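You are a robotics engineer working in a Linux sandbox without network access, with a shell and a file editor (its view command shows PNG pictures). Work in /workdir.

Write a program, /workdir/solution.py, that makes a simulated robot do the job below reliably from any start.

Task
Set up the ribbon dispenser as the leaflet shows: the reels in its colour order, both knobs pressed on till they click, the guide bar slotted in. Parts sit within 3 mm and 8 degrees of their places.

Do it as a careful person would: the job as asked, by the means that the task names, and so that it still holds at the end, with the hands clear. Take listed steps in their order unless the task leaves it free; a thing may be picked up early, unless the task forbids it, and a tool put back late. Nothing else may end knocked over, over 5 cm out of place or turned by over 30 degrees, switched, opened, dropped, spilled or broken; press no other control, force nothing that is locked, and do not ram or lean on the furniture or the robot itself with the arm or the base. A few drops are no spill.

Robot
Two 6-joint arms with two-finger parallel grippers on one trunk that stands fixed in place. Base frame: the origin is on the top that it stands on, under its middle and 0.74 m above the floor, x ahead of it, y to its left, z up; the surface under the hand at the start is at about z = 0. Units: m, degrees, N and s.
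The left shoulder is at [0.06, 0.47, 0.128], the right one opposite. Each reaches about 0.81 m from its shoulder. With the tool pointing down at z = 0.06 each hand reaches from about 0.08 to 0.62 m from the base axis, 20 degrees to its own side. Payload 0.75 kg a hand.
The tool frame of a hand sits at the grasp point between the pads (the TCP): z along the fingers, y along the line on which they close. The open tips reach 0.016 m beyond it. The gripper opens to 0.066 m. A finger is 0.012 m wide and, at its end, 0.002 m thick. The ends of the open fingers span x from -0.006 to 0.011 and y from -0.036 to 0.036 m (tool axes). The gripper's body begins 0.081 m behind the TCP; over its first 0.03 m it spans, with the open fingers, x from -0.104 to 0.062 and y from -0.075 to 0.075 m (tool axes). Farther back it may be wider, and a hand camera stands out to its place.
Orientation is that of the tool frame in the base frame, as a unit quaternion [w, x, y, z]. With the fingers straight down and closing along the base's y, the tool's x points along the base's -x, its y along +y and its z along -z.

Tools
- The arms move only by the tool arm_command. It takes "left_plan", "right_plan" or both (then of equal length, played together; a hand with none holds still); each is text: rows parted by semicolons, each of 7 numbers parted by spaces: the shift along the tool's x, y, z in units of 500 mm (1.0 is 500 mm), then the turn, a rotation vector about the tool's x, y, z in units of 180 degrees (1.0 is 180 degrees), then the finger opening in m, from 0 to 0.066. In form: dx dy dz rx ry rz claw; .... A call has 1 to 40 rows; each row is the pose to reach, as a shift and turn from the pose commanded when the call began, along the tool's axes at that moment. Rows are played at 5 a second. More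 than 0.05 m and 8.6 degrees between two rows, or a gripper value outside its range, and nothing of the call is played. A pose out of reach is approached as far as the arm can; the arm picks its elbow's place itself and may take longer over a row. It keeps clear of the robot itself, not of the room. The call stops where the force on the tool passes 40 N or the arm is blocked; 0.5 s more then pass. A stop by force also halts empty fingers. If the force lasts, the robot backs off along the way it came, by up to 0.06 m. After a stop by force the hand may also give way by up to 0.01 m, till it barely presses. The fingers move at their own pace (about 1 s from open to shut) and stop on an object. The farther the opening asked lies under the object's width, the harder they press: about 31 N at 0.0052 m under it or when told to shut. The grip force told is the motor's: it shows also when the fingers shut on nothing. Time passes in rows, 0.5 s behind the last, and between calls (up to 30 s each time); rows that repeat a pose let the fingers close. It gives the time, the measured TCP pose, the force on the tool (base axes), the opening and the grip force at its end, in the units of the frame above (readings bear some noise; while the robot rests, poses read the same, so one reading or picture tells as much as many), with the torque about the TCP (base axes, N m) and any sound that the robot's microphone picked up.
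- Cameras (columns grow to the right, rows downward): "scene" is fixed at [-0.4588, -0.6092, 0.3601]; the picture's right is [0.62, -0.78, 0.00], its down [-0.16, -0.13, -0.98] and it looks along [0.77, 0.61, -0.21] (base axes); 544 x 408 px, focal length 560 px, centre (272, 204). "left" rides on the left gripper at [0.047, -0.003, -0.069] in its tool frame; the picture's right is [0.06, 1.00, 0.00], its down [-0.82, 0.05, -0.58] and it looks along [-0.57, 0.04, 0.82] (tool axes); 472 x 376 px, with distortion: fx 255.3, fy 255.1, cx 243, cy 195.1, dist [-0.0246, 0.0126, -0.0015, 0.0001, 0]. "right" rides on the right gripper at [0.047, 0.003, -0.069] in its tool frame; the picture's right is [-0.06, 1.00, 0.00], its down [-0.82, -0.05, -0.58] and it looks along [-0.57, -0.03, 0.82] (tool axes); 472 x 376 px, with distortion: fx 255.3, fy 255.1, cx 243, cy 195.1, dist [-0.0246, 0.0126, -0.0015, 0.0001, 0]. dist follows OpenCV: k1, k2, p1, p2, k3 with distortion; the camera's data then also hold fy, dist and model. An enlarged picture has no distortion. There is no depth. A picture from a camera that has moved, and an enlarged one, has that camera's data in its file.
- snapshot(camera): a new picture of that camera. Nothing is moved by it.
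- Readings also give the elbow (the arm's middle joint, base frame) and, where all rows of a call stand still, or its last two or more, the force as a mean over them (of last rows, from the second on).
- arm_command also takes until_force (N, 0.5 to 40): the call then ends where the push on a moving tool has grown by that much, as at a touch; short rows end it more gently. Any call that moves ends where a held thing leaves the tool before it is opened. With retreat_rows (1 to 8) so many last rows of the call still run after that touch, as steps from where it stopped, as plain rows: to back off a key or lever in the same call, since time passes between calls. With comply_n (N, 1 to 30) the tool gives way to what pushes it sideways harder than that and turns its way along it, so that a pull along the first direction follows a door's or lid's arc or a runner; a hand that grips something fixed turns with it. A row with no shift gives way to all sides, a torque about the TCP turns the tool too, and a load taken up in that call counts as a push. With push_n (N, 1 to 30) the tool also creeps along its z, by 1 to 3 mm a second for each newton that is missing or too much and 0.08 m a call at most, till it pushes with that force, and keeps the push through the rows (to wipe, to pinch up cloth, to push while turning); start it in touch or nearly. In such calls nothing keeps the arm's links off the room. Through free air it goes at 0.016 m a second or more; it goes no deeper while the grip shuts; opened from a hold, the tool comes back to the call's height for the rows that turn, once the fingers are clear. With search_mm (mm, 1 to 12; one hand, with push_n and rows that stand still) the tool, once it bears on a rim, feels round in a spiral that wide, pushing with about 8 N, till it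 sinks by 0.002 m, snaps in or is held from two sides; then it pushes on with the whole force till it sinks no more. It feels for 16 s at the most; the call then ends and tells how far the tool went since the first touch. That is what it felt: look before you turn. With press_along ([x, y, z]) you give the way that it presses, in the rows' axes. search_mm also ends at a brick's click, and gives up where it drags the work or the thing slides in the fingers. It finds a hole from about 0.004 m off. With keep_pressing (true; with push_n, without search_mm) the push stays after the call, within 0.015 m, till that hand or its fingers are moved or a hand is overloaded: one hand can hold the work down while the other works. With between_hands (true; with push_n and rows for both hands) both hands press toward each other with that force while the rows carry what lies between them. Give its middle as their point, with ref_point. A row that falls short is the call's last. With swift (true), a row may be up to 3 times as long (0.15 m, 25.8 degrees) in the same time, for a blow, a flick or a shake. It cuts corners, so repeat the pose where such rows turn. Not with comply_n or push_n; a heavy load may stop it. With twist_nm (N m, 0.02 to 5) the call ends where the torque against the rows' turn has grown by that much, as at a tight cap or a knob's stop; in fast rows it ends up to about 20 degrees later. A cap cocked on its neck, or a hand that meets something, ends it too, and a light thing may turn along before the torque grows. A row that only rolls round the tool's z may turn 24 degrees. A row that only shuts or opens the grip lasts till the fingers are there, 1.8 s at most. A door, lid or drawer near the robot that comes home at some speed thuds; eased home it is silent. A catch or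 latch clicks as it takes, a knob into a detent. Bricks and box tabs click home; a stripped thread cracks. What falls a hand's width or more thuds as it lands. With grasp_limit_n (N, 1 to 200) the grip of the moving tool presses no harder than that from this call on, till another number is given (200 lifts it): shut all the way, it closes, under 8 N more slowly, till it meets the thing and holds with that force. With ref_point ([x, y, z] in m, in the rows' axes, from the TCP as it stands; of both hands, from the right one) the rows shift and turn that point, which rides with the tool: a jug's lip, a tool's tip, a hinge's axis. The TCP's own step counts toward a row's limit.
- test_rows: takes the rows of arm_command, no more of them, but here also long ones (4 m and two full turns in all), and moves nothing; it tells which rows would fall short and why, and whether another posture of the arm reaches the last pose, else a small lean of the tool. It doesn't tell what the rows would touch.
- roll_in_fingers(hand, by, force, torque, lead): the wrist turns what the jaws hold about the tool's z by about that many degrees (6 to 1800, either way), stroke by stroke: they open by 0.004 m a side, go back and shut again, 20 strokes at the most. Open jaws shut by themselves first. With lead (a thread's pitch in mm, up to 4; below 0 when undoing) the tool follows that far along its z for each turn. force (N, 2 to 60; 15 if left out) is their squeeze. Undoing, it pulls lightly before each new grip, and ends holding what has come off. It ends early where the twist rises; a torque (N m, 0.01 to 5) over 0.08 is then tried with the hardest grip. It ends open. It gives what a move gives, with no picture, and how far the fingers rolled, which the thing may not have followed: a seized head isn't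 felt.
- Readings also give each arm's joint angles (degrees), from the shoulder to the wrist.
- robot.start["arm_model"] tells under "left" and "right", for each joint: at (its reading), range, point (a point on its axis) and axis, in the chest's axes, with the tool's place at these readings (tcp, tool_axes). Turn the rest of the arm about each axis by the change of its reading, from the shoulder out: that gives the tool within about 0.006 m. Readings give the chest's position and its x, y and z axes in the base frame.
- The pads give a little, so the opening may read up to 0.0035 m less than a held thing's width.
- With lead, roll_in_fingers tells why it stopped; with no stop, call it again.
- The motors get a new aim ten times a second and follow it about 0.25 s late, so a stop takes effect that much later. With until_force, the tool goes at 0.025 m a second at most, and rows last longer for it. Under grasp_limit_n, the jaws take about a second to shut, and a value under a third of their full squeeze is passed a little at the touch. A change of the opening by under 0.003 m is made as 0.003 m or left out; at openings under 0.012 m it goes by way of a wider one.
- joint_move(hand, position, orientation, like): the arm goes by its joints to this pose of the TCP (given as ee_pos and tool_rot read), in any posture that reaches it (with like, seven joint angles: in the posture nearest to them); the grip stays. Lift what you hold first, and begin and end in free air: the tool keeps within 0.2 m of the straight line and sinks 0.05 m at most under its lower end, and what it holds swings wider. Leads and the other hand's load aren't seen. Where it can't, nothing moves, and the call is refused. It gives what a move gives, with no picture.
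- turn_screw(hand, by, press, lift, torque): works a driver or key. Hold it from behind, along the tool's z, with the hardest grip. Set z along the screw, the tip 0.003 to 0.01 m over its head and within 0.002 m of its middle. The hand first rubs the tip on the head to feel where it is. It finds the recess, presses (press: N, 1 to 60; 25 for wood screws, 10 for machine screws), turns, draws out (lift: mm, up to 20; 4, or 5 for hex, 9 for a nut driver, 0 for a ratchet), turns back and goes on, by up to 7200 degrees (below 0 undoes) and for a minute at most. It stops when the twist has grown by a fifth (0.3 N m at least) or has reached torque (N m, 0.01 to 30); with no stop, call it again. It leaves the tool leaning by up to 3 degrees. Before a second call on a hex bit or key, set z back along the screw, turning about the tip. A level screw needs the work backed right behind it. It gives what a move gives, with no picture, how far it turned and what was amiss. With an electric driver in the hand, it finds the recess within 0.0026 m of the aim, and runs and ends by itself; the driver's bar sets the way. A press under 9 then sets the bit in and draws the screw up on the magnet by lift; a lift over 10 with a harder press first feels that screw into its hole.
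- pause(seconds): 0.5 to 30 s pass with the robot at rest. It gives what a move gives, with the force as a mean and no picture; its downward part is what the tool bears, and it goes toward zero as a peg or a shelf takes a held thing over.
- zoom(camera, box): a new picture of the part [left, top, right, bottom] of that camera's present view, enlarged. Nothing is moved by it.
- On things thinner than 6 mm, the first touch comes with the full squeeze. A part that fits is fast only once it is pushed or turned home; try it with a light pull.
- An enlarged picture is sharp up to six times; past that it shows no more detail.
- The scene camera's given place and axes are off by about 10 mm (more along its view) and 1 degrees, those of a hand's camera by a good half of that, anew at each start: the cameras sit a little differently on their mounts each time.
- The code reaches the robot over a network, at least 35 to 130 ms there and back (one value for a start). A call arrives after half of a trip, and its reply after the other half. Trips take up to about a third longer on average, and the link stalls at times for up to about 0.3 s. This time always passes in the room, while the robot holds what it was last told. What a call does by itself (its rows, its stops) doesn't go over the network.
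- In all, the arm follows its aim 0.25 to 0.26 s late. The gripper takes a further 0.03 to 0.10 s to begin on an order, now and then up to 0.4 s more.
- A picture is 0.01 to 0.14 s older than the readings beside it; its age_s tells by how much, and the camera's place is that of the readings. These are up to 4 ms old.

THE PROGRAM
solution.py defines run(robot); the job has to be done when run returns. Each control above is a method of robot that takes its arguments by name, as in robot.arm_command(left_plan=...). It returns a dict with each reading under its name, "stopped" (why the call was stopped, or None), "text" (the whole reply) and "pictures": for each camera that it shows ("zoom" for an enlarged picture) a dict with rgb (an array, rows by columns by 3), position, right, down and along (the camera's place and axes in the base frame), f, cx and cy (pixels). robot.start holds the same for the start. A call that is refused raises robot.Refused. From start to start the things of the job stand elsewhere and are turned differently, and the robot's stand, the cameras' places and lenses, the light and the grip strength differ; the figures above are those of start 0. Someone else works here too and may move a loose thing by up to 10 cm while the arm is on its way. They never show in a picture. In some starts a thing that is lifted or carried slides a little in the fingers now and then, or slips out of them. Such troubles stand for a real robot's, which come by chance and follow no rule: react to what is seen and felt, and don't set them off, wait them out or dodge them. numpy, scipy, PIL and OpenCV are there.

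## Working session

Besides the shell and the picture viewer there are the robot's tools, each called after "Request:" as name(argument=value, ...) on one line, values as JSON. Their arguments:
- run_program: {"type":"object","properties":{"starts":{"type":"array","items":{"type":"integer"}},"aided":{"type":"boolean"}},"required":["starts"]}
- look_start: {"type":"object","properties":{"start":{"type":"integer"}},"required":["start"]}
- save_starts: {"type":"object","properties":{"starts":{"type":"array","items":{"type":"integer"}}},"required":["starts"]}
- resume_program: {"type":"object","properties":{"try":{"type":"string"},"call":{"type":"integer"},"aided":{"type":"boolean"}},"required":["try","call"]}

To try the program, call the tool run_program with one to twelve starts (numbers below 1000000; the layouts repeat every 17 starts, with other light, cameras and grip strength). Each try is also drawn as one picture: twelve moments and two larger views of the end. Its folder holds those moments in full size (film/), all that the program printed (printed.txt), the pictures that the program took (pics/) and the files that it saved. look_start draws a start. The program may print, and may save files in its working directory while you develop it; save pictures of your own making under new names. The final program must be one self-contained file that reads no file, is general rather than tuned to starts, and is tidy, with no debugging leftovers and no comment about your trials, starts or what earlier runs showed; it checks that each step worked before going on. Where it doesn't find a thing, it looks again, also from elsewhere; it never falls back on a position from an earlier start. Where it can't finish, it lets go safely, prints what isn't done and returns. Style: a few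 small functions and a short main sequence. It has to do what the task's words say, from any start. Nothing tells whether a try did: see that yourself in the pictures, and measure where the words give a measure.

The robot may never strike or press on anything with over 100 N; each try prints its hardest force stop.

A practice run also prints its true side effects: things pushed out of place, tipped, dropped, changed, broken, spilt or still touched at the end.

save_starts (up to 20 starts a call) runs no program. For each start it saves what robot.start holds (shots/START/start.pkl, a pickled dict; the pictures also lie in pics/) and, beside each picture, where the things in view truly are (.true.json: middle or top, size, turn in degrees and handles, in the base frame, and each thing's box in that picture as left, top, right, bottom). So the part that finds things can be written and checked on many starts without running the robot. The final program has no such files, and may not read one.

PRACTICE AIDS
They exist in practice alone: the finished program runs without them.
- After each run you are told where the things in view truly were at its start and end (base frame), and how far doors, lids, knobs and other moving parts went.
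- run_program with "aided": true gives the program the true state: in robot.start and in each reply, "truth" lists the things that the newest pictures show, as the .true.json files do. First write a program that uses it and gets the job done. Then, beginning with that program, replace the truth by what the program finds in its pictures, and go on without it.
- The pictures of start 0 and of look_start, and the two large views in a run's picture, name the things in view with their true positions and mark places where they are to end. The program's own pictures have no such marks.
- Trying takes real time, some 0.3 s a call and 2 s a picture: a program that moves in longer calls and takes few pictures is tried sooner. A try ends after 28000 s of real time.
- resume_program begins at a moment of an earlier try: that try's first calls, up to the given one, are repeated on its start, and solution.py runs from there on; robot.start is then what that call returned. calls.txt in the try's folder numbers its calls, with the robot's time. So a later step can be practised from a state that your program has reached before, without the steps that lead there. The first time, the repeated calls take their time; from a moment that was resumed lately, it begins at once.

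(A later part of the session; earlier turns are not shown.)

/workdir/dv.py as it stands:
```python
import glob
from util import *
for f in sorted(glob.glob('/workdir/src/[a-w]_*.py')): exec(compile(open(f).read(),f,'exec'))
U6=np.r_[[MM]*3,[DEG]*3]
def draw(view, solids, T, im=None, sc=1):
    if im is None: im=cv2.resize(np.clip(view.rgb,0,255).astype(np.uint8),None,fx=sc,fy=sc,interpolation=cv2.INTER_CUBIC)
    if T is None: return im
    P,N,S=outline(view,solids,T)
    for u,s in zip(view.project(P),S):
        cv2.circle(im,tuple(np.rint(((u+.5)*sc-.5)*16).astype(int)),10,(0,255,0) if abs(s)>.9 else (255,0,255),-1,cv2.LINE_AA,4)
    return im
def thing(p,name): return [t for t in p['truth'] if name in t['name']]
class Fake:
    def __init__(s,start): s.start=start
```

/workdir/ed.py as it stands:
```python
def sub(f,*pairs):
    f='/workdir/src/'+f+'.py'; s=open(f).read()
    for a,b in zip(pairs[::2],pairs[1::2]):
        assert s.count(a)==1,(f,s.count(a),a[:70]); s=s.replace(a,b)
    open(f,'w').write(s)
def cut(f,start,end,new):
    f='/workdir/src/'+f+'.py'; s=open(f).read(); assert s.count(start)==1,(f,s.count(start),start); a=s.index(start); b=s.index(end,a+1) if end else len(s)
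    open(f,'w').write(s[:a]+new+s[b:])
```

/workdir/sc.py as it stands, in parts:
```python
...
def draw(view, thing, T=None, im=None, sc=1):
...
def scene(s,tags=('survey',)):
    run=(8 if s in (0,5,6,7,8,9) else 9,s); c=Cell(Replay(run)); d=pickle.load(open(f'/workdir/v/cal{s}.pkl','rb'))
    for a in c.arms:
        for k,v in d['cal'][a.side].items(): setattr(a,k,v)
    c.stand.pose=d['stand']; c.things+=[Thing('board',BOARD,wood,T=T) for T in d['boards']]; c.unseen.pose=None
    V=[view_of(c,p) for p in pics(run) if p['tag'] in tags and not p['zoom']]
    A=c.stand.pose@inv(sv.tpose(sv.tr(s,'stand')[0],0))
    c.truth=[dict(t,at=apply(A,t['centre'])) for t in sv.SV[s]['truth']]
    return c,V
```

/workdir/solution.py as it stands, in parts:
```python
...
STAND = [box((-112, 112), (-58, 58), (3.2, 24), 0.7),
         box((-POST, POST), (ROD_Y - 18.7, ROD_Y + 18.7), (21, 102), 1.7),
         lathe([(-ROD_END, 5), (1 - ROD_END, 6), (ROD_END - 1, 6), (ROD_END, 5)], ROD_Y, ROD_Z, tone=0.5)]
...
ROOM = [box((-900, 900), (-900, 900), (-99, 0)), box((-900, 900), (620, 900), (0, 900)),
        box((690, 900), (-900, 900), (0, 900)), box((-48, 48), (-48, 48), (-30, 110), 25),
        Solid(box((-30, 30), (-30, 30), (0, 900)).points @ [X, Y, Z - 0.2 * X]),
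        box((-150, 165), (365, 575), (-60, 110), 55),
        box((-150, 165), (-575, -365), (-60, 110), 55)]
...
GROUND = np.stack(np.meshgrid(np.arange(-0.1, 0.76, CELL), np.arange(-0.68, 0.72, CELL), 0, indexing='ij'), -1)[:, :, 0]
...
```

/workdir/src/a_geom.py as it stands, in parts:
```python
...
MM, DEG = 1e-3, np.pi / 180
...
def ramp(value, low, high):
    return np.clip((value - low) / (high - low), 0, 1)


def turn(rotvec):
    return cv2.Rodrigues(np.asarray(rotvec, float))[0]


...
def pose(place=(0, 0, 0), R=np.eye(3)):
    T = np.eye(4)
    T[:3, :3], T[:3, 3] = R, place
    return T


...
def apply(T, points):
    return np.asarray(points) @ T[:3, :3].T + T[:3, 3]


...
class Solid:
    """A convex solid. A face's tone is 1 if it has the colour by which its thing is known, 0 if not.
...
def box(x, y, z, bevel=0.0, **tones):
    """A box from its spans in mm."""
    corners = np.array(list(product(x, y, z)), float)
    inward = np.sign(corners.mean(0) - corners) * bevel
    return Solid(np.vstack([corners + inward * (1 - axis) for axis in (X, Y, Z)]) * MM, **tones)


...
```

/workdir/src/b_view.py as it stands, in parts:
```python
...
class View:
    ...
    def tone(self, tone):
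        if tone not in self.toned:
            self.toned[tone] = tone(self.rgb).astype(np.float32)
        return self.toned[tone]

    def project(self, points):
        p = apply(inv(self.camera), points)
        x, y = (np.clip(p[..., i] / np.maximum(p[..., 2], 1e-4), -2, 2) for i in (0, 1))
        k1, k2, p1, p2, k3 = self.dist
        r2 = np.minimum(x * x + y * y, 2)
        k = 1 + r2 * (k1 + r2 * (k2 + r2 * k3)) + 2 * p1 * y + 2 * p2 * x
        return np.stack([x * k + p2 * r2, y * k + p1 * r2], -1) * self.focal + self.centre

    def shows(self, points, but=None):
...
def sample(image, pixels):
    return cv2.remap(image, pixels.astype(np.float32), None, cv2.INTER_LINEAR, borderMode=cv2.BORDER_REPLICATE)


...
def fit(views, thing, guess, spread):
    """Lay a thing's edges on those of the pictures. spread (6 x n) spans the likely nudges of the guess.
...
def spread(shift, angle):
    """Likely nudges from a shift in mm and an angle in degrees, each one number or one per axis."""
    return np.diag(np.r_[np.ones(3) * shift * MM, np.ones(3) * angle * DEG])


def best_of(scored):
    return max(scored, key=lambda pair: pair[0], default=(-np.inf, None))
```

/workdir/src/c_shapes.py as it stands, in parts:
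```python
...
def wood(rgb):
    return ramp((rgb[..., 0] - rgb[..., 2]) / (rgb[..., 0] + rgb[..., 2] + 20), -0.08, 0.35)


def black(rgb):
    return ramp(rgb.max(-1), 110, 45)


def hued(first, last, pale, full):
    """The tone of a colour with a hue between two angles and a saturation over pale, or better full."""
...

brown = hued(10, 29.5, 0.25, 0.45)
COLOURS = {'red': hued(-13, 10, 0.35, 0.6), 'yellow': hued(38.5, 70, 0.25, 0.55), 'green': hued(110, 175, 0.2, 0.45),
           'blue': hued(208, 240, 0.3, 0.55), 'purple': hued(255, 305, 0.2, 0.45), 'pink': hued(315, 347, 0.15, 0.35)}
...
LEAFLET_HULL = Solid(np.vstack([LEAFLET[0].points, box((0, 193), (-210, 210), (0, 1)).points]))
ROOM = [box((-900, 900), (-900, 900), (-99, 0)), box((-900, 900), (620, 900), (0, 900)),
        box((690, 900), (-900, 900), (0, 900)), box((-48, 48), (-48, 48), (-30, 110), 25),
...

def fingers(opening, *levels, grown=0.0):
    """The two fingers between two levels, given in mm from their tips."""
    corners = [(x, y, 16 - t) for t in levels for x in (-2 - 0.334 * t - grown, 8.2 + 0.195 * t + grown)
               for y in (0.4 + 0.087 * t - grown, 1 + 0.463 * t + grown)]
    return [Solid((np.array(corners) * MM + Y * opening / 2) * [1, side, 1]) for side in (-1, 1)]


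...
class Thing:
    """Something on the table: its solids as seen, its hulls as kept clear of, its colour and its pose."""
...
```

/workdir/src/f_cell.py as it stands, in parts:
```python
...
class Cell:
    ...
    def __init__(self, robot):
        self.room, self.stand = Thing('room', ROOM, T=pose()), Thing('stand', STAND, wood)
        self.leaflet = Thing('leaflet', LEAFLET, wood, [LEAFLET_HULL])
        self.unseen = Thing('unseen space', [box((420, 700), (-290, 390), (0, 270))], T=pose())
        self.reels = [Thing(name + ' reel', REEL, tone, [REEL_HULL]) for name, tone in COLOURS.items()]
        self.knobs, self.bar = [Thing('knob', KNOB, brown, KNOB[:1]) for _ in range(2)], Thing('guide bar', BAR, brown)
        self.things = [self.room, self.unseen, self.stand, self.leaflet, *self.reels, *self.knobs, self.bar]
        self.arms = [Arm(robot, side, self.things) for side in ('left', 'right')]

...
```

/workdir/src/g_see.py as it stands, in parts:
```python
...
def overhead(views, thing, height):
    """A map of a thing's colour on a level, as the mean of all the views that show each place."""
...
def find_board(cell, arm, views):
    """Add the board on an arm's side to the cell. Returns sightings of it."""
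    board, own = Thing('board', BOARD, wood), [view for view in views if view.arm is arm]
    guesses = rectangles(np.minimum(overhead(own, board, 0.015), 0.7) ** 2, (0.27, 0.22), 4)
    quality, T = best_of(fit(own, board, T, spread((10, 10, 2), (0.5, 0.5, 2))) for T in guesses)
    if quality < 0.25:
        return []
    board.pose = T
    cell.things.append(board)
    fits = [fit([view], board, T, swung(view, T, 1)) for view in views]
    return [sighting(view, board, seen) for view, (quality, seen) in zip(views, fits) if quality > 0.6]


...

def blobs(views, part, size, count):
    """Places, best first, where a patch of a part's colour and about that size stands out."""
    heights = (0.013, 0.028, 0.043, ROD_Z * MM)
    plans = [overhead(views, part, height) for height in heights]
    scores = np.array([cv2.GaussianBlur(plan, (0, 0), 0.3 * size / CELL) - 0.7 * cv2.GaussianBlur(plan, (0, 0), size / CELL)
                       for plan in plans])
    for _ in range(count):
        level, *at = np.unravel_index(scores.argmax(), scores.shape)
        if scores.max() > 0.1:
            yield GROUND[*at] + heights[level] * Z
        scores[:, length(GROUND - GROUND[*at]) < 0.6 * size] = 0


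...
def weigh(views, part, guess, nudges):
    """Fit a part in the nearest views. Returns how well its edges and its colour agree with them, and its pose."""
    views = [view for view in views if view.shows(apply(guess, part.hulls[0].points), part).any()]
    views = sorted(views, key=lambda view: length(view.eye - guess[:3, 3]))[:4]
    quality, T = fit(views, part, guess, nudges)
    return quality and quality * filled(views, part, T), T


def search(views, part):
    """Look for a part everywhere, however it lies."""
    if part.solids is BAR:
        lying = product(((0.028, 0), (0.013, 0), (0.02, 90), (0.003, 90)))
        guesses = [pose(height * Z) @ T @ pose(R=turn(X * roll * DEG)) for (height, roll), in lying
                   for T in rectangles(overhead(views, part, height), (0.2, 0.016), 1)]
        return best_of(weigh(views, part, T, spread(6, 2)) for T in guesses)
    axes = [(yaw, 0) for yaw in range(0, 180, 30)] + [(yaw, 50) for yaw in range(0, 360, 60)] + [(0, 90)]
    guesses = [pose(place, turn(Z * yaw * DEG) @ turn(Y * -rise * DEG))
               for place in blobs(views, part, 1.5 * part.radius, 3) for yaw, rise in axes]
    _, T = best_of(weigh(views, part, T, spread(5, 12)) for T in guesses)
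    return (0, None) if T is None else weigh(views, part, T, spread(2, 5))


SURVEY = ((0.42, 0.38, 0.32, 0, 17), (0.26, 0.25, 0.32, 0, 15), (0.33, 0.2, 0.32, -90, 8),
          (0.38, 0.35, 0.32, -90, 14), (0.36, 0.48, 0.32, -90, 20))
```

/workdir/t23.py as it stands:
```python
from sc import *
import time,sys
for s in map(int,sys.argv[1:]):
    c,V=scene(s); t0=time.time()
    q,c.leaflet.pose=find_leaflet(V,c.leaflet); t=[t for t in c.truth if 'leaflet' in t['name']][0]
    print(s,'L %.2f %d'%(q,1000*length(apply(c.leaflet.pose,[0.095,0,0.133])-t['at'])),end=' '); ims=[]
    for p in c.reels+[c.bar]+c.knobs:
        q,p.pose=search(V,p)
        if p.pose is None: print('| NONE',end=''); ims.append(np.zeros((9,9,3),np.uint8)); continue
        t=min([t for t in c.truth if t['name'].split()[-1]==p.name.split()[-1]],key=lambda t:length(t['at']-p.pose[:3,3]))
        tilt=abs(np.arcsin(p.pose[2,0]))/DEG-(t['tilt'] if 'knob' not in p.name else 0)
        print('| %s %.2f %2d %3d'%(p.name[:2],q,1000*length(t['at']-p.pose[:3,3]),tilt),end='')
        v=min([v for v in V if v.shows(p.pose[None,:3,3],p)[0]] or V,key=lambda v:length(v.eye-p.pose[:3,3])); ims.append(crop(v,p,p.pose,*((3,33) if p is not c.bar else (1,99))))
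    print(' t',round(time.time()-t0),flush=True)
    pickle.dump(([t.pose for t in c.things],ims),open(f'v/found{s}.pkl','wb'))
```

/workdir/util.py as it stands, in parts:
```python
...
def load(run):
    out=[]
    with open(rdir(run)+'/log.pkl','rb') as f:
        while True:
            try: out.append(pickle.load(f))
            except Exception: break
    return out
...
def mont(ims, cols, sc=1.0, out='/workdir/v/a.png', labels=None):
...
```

View /workdir/v/a.png

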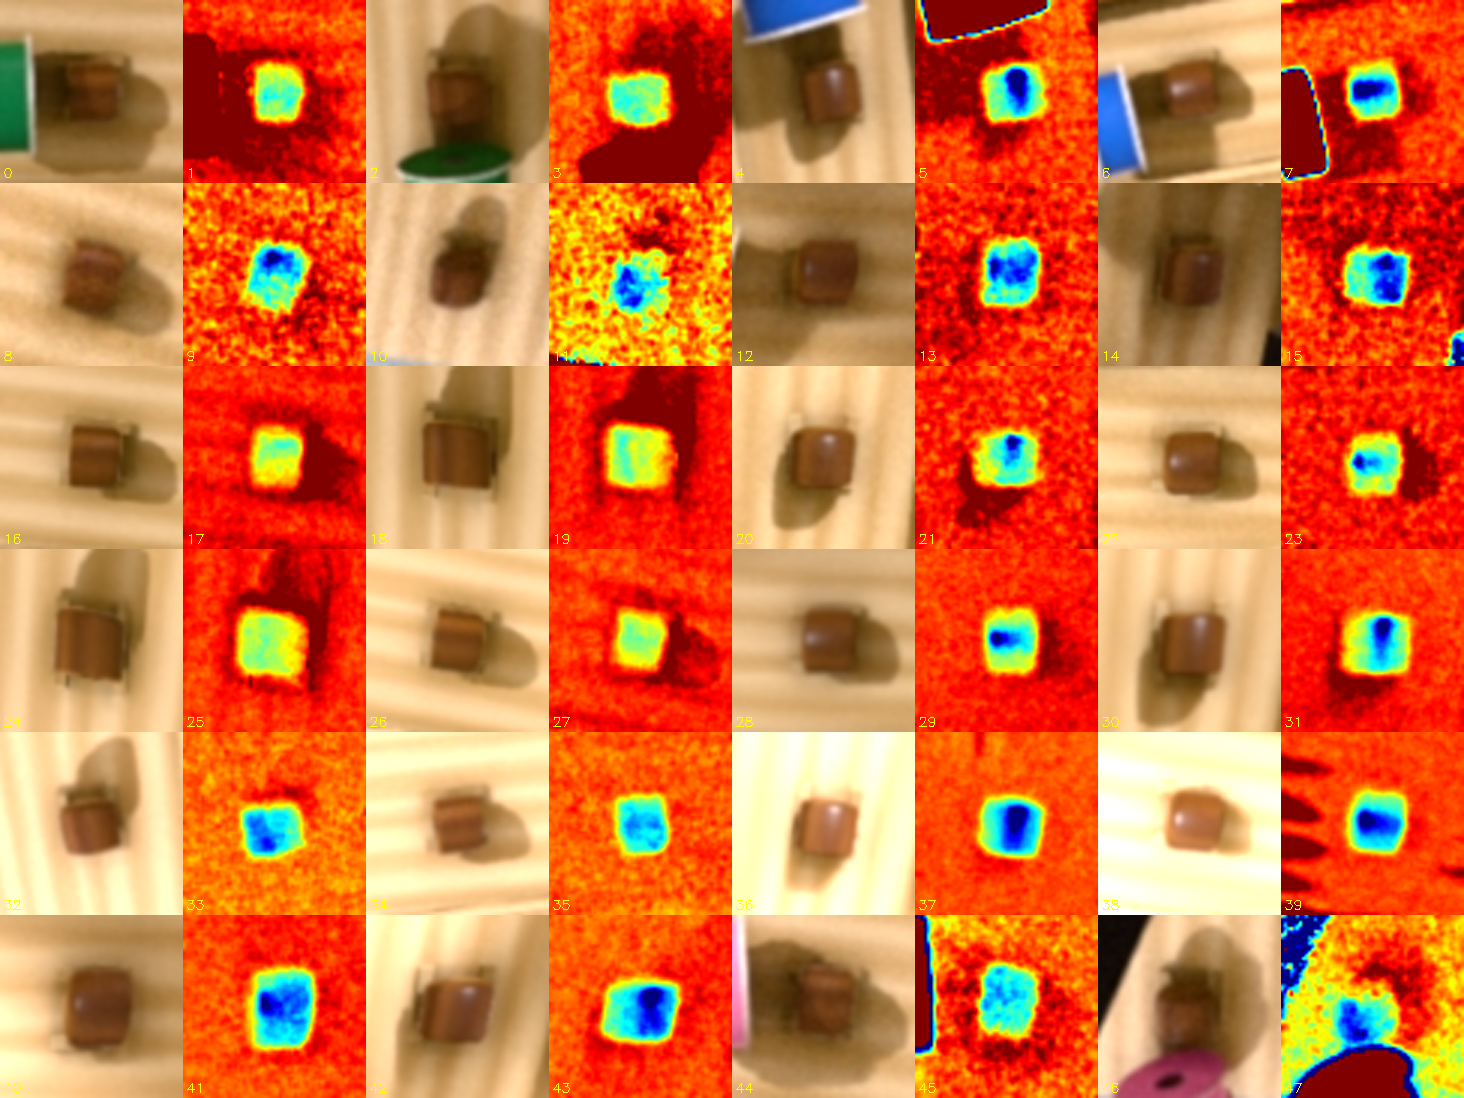

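```bash
cd /workdir && cat > /tmp/e.py <<'E'
from ed import *
sub('c_shapes','''brown = hued(10, 29.5, 0.25, 0.45)
''','''def brown(rgb):
    return hued(10, 34, 0.25, 0.45)(rgb) * ramp(np.log(rgb + 15) @ [1, -1.12, 0.12], 0.23, 0.33)


''')
cut('g_see','    axes = [(yaw, 0)','SURVEY =','''    axes = [(yaw, 0) for yaw in range(0, 180, 30)] + [(yaw, 50) for yaw in range(0, 360, 60)] + [(0, 90)]
    found = []
    for place in blobs(views, part, 1.5 * part.radius, 4):
        guesses = [pose(place, turn(Z * yaw * DEG) @ turn(Y * -rise * DEG)) for yaw, rise in axes]
        found.append(weigh(views, part, best_of(weigh(views, part, T, spread(5, 12)) for T in guesses)[1], spread(2, 5)))
        if found[-1][0] > 0.35:
            break
    return best_of(found)


''')
E
PYTHONPATH=. python /tmp/e.py
(python t23.py 0 1 2 3 4 5 6 7 8 > /tmp/a & python t23.py 9 10 11 12 13 14 15 16 > /tmp/b; wait; cat /tmp/a /tmp/b | sed 's/| re.*| gu/gu/')
cat >> sc.py <<'E'
def known(s,tags=('survey',)):
    c,V=scene(s,tags)
    P=pickle.load(open(f'/workdir/v/found{s}.pkl','rb'))[0]
    for t,T in zip([c.leaflet,*c.reels,*c.knobs,c.bar],P[3:]): t.pose=T
    return c,V
E
cat > t25.py <<'E'
from sc import *
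ims=[]
for s in range(17):
    c,V=known(s); W=Thing('w',[box((220,221),(-900,900),(0,1))],wood); L=Thing('w',[box((0,900),(620,621),(0,1))],wood)
    for v in V[:2]:
        v.things=[]; im=draw(v,W,c.leaflet.pose); ims.append(draw(v,L,pose(),im)[:330])
mont(ims,6,.62)
E
python t25.py
```

```text
0 L 0.54 2 gu 0.32  2   0| kn 0.58  4  22| kn 0.57  1  10 t 17
1 L 0.45 3 gu 0.54  4   0| kn 0.54  3   3| kn 0.68  4  11 t 19
2 L 0.39 4 gu 0.50  3   0| kn 0.59  2  15| kn 0.61  2   0 t 18
3 L 0.55 3 gu 0.52  2   0| kn 0.69  3   5| kn 0.51  4   7 t 18
4 L 0.51 1 gu 0.61  0   0| kn 0.57  0   6| kn 0.54  2   1 t 19
5 L 0.40 4 gu 0.54  3   0| kn 0.59  2   2| kn 0.38  7  10 t 24
6 L 0.54 2 gu 0.51  1   0| kn 0.50  2  11| kn 0.53  4   8 t 26
7 L 0.40 2 gu 0.54  2   0| kn 0.54  2   8| kn 0.56  5  10 t 19
8 L 0.48 4 gu 0.44  1   0| kn 0.53  2   1| kn 0.43  4  24 t 19
9 L 0.57 2 gu 0.58  2   0| kn 0.54  2   7| kn 0.65  2  13 t 19
10 L 0.57 3 gu 0.54  1   0| kn 0.57  2   8| kn 0.63  2   3 t 16
11 L 0.36 3 gu 0.47  1   0| kn 0.61  1   9| kn 0.50  2  11 t 18
12 L 0.49 1 gu 0.58  2   0| kn 0.61  2   0| kn 0.60  3   5 t 18
13 L 0.55 1 gu 0.56  1   0| kn 0.58  0   5| kn 0.54  2   0 t 19
14 L 0.55 3 gu 0.27  2   0| kn 0.60  3   9| kn 0.47  6   7 t 24
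15 L 0.54 3 gu 0.66  1   0| kn 0.56  2   0| kn 0.52  1   0 t 21
16 L 0.45 2 gu 0.63  2   0| kn 0.58  4  17| kn 0.57  1   7 t 20
```

View /workdir/v/a.png

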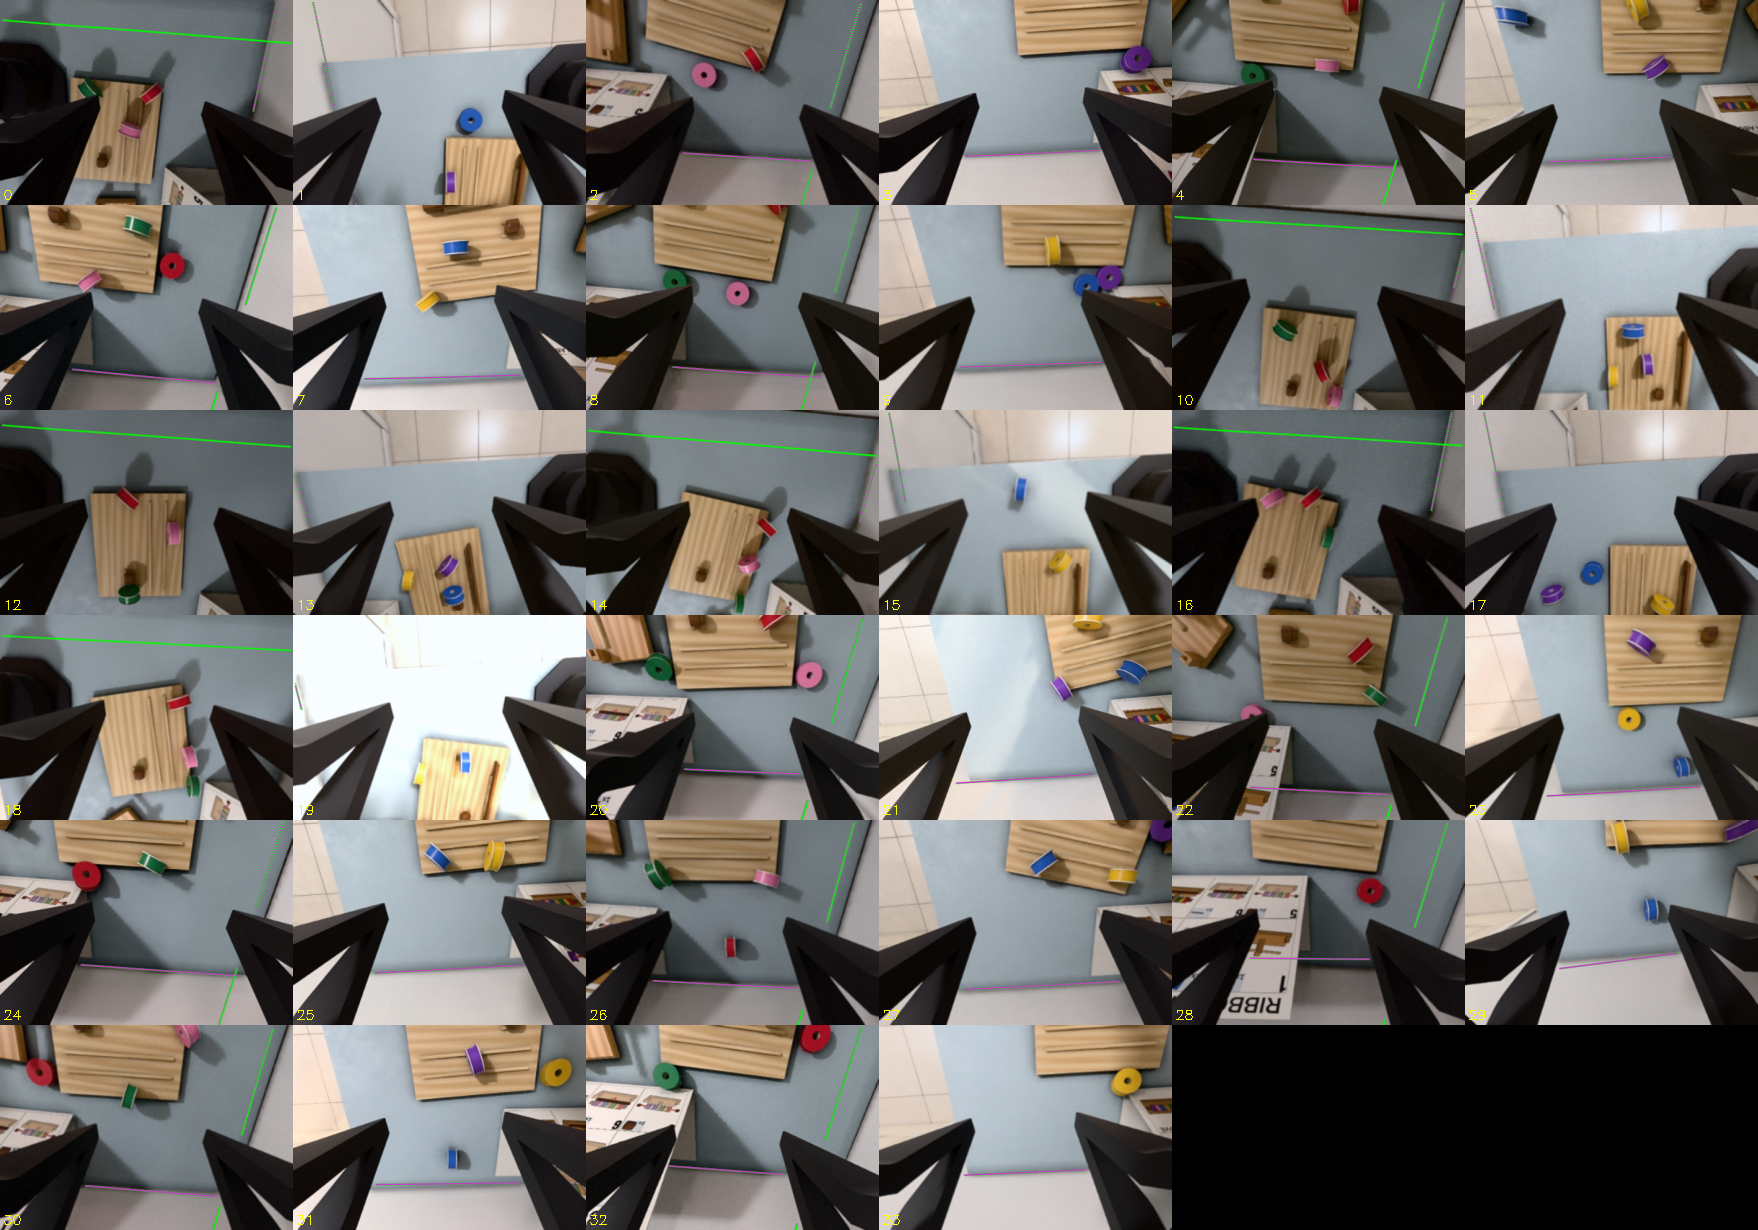

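```bash
cd /workdir && cat > /tmp/e.py <<'E'
from ed import *
cut('c_shapes','ROOM = [','\n\ndef fingers','''TABLE = [box((-900, 900), (-900, 900), (-99, 0))]
WALLS = [box((-1500, 99), (0, 99), (0, 1500), tone=0.5), box((0, 99), (-1500, 99), (0, 1500), tone=0.5)]
TRUNK = [box((-48, 48), (-48, 48), (-30, 110), 25), Solid(box((-30, 30), (-30, 30), (0, 900)).points @ [X, Y, Z - 0.2 * X])]
TRUNK += [box((-150, 165), (s * 365, s * 575), (-60, 110), 55) for s in (-1, 1)]
''')
sub('c_shapes','''PAGE =''','''RAILS = [box((-105, 105), (s * 50, s * 92), (0, 19)) for s in (-1, 1)]
PAGE =''')
sub('f_cell','''self.room, self.stand = Thing('room', ROOM, T=pose()), Thing('stand', STAND, wood)''','''self.walls, self.stand = Thing('walls', WALLS, wood, T=pose((0.7, 0.62, 0))), Thing('stand', STAND, wood)''',
'''        self.things = [self.room, self.unseen, self.stand, self.leaflet, *self.reels, *self.knobs, self.bar]
''','''        self.things = [Thing('table', TABLE, T=pose()), Thing('trunk', TRUNK, T=pose()), self.walls, self.leaflet,
                       *self.reels, *self.knobs, self.bar, self.stand, self.unseen]
''')
sub('g_see',"Thing('board', BOARD, wood)","Thing('board', BOARD, wood, BOARD + RAILS)",'def blobs','''def find_walls(views, walls, leaflet):
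    """The corner of the room. The leaflet stands against its back wall."""
    guesses = [leaflet.pose @ pose((0.22, y - leaflet.pose[1, 3], 0)) for y in np.arange(0.54, 0.76, 0.02)]
    return best_of(fit(views, walls, T, spread((2, 8, 1), (0.1, 0.1, 0.3))) for T in guesses)


def read_order(view, leaflet, reels):
    """The reels from left to right as the leaflet's picture from above has them, its guide bar being in front."""
    page = np.stack(np.meshgrid(0, np.arange(-110, -206, -1), np.arange(30, 100), indexing='ij'), -1)[0] * MM
    points = apply(leaflet.pose @ PAGE, page)
    plans = [sample(view.tone(reel.tone), view.project(points)) * view.shows(points, leaflet) for reel in reels]
    rows = np.array([cv2.GaussianBlur(plan, (0, 0), 3).max(1) for plan in plans])
    print(rows.max(1).round(2), rows.argmax(1))  # dev
    if rows.max(1).min() > 0.3 and np.diff(np.sort(rows.argmax(1))).min() > 5:
        return [reels[i] for i in np.argsort(rows.argmax(1))]


def blobs''')
E
PYTHONPATH=. python /tmp/e.py; sed -i "s/Thing('board',BOARD,wood,T=T)/Thing('board',BOARD,wood,BOARD+RAILS,T=T)/" sc.py
cat > t25.py <<'E'
from sc import *
ims=[]
for s in range(17):
    c,V=known(s,('survey','leaflet')); q,T=find_walls([v for v in V if v.arm is c.arms[0]],c.walls,c.leaflet); print(s,round(q,2),T[:2,3].round(3),end=' ')
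    o=read_order(V[-1] if len(V)>10 else V[5],c.leaflet,c.reels)
    for v in V[0],V[8]:
        v.things=[]; ims.append(draw(v,c.walls,T)[:330])
mont(ims,6,.62)
E
python t25.py
```

```text
0 0.49 [0.633 0.522] [0.83 0.81 0.6  0.67 0.74 0.88] [10 22 31 50 69 59]
1 0.65 [0.651 0.653] [0.85 0.84 0.74 0.75 0.79 0.89] [12 23 32 51 70 61]
2 0.64 [0.706 0.66 ] [0.78 0.88 0.71 0.74 0.77 0.88] [14 25 34 53 73 63]
3 0.57 [0.763 0.732] [0.85 0.83 0.74 0.75 0.8  0.89] [12 23 32 51 71 61]
4 0.63 [0.705 0.65 ] [0.77 0.86 0.65 0.71 0.77 0.91] [12 22 31 50 69 60]
5 0.8 [0.702 0.644] [0.1  0.28 0.54 0.65 0.77 0.89] [61 33 31 50 69 60]
6 0.65 [0.738 0.712] [0.1  0.   0.   0.65 0.77 0.88] [61  0  0 51 70 61]
7 0.41 [0.718 0.696] [0.69 0.68 0.   0.   0.   0.  ] [11 23  0  0  0  0]
8 0.77 [0.643 0.707] [0.8  0.82 0.57 0.67 0.76 0.89] [11 23 31 50 70 60]
9 0.5 [0.748 0.702] [0. 0. 0. 0. 0. 0.] [0 0 0 0 0 0]
10 0.38 [0.684 0.703] [0.84 0.84 0.75 0.75 0.8  0.88] [14 24 33 53 72 63]
11 0.5 [0.763 0.7  ] [0.8  0.87 0.69 0.72 0.79 0.9 ] [13 24 33 52 72 62]
12 0.74 [0.658 0.644] [0.84 0.85 0.74 0.73 0.78 0.9 ] [14 24 33 52 71 62]
13 0.61 [0.694 0.665] [0.84 0.85 0.72 0.74 0.81 0.89] [12 23 31 51 70 60]
14 0.31 [0.598 0.713] [0.84 0.85 0.73 0.73 0.79 0.89] [11 22 31 50 69 60]
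15 0.47 [0.723 0.641] [0.86 0.85 0.74 0.75 0.8  0.88] [12 23 31 51 70 61]
16 0.61 [0.664 0.698] [0.85 0.84 0.69 0.71 0.78 0.89] [14 25 34 53 72 63]
```

View /workdir/v/a.png

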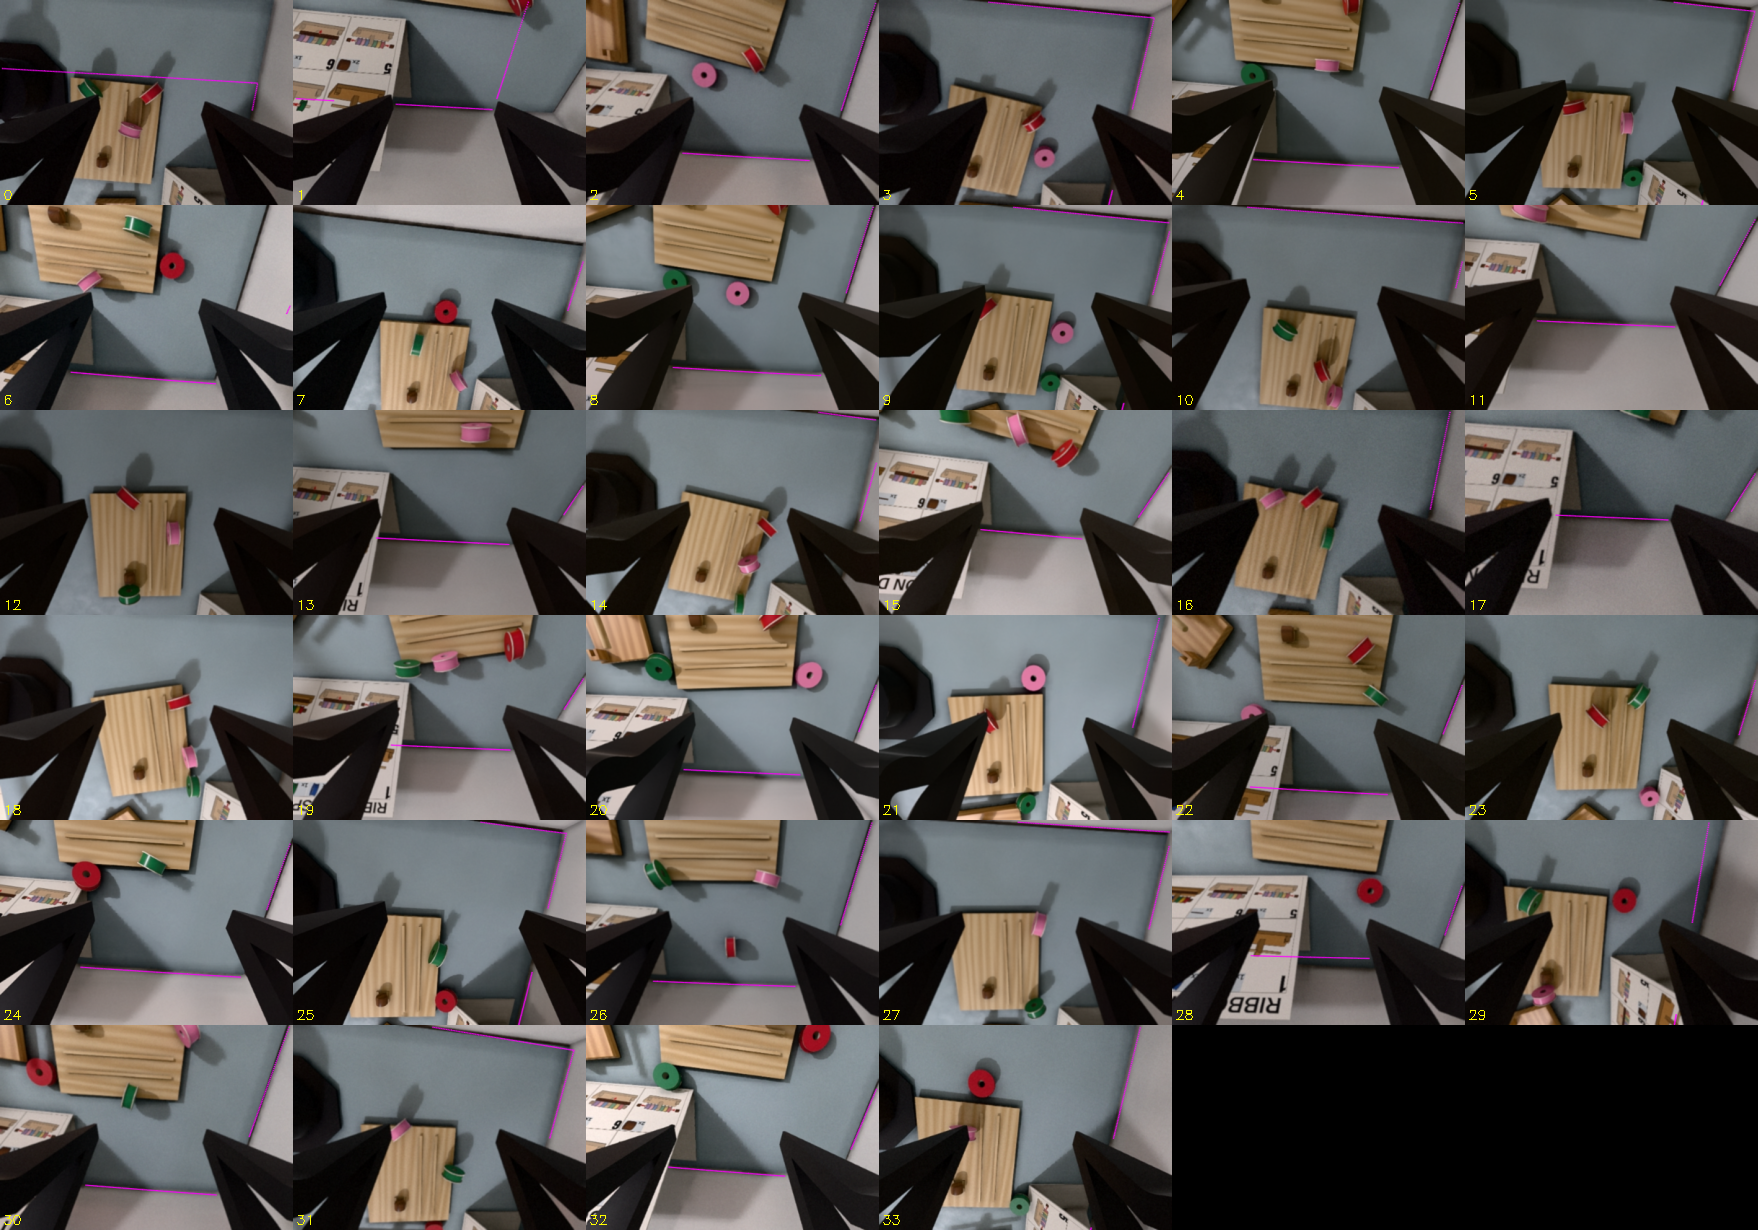

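```bash
cd /workdir && cat > /tmp/e.py <<'E'
from ed import *
cut('g_see','def find_walls','def read_order','''def find_walls(views, leaflet):
    """The corner of the room: the leaflet stands at the back wall, and the table's colour ends at the left one."""
    wide = (overhead(views, Thing('table', TABLE, bluish), 0) > 0.4).sum(0) > 25
    return leaflet.pose @ pose((0.22, GROUND[0, wide, 1].max(initial=0.58) - leaflet.pose[1, 3], 0))


''')
sub('c_shapes','WALLS = [box((-1500, 99), (0, 99), (0, 1500), tone=0.5), box((0, 99), (-1500, 99), (0, 1500), tone=0.5)]','WALLS = [box((-1500, 99), (0, 99), (0, 1500)), box((0, 99), (-1500, 99), (0, 1500))]',
'def black','''def bluish(rgb):
    return ramp(wood(rgb), 0.17, 0.12)


def black''')
sub('f_cell',"WALLS, wood, T=pose((0.7, 0.62, 0))","WALLS, T=pose((0.7, 0.58, 0))")
E
PYTHONPATH=. python /tmp/e.py
cat > t25.py <<'E'
from sc import *
ims=[]
for s in range(17):
    c,V=known(s); T=find_walls(V,c.leaflet); print(s,T[:2,3].round(3),end=' ')
    v=V[8 if s not in (0,5,6,7,8,9) else 0]; v.things=[]; ims.append(draw(v,c.walls,T)[:230])
mont(ims,6,.62)
E
python t25.py
```

```text
0 [0.637 0.704] 1 [0.654 0.648] 2 [0.707 0.656] 3 [0.757 0.592] 4 [0.71  0.642] 5 [0.699 0.643] 6 [0.737 0.697] 7 [0.718 0.689] 8 [0.646 0.697] 9 [0.744 0.695] 10 [0.679 0.7  ] 11 [0.761 0.696] 12 [0.654 0.642] 13 [0.699 0.65 ] 14 [0.596 0.719] 15 [0.726 0.634] 16 [0.657 0.695] 
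```

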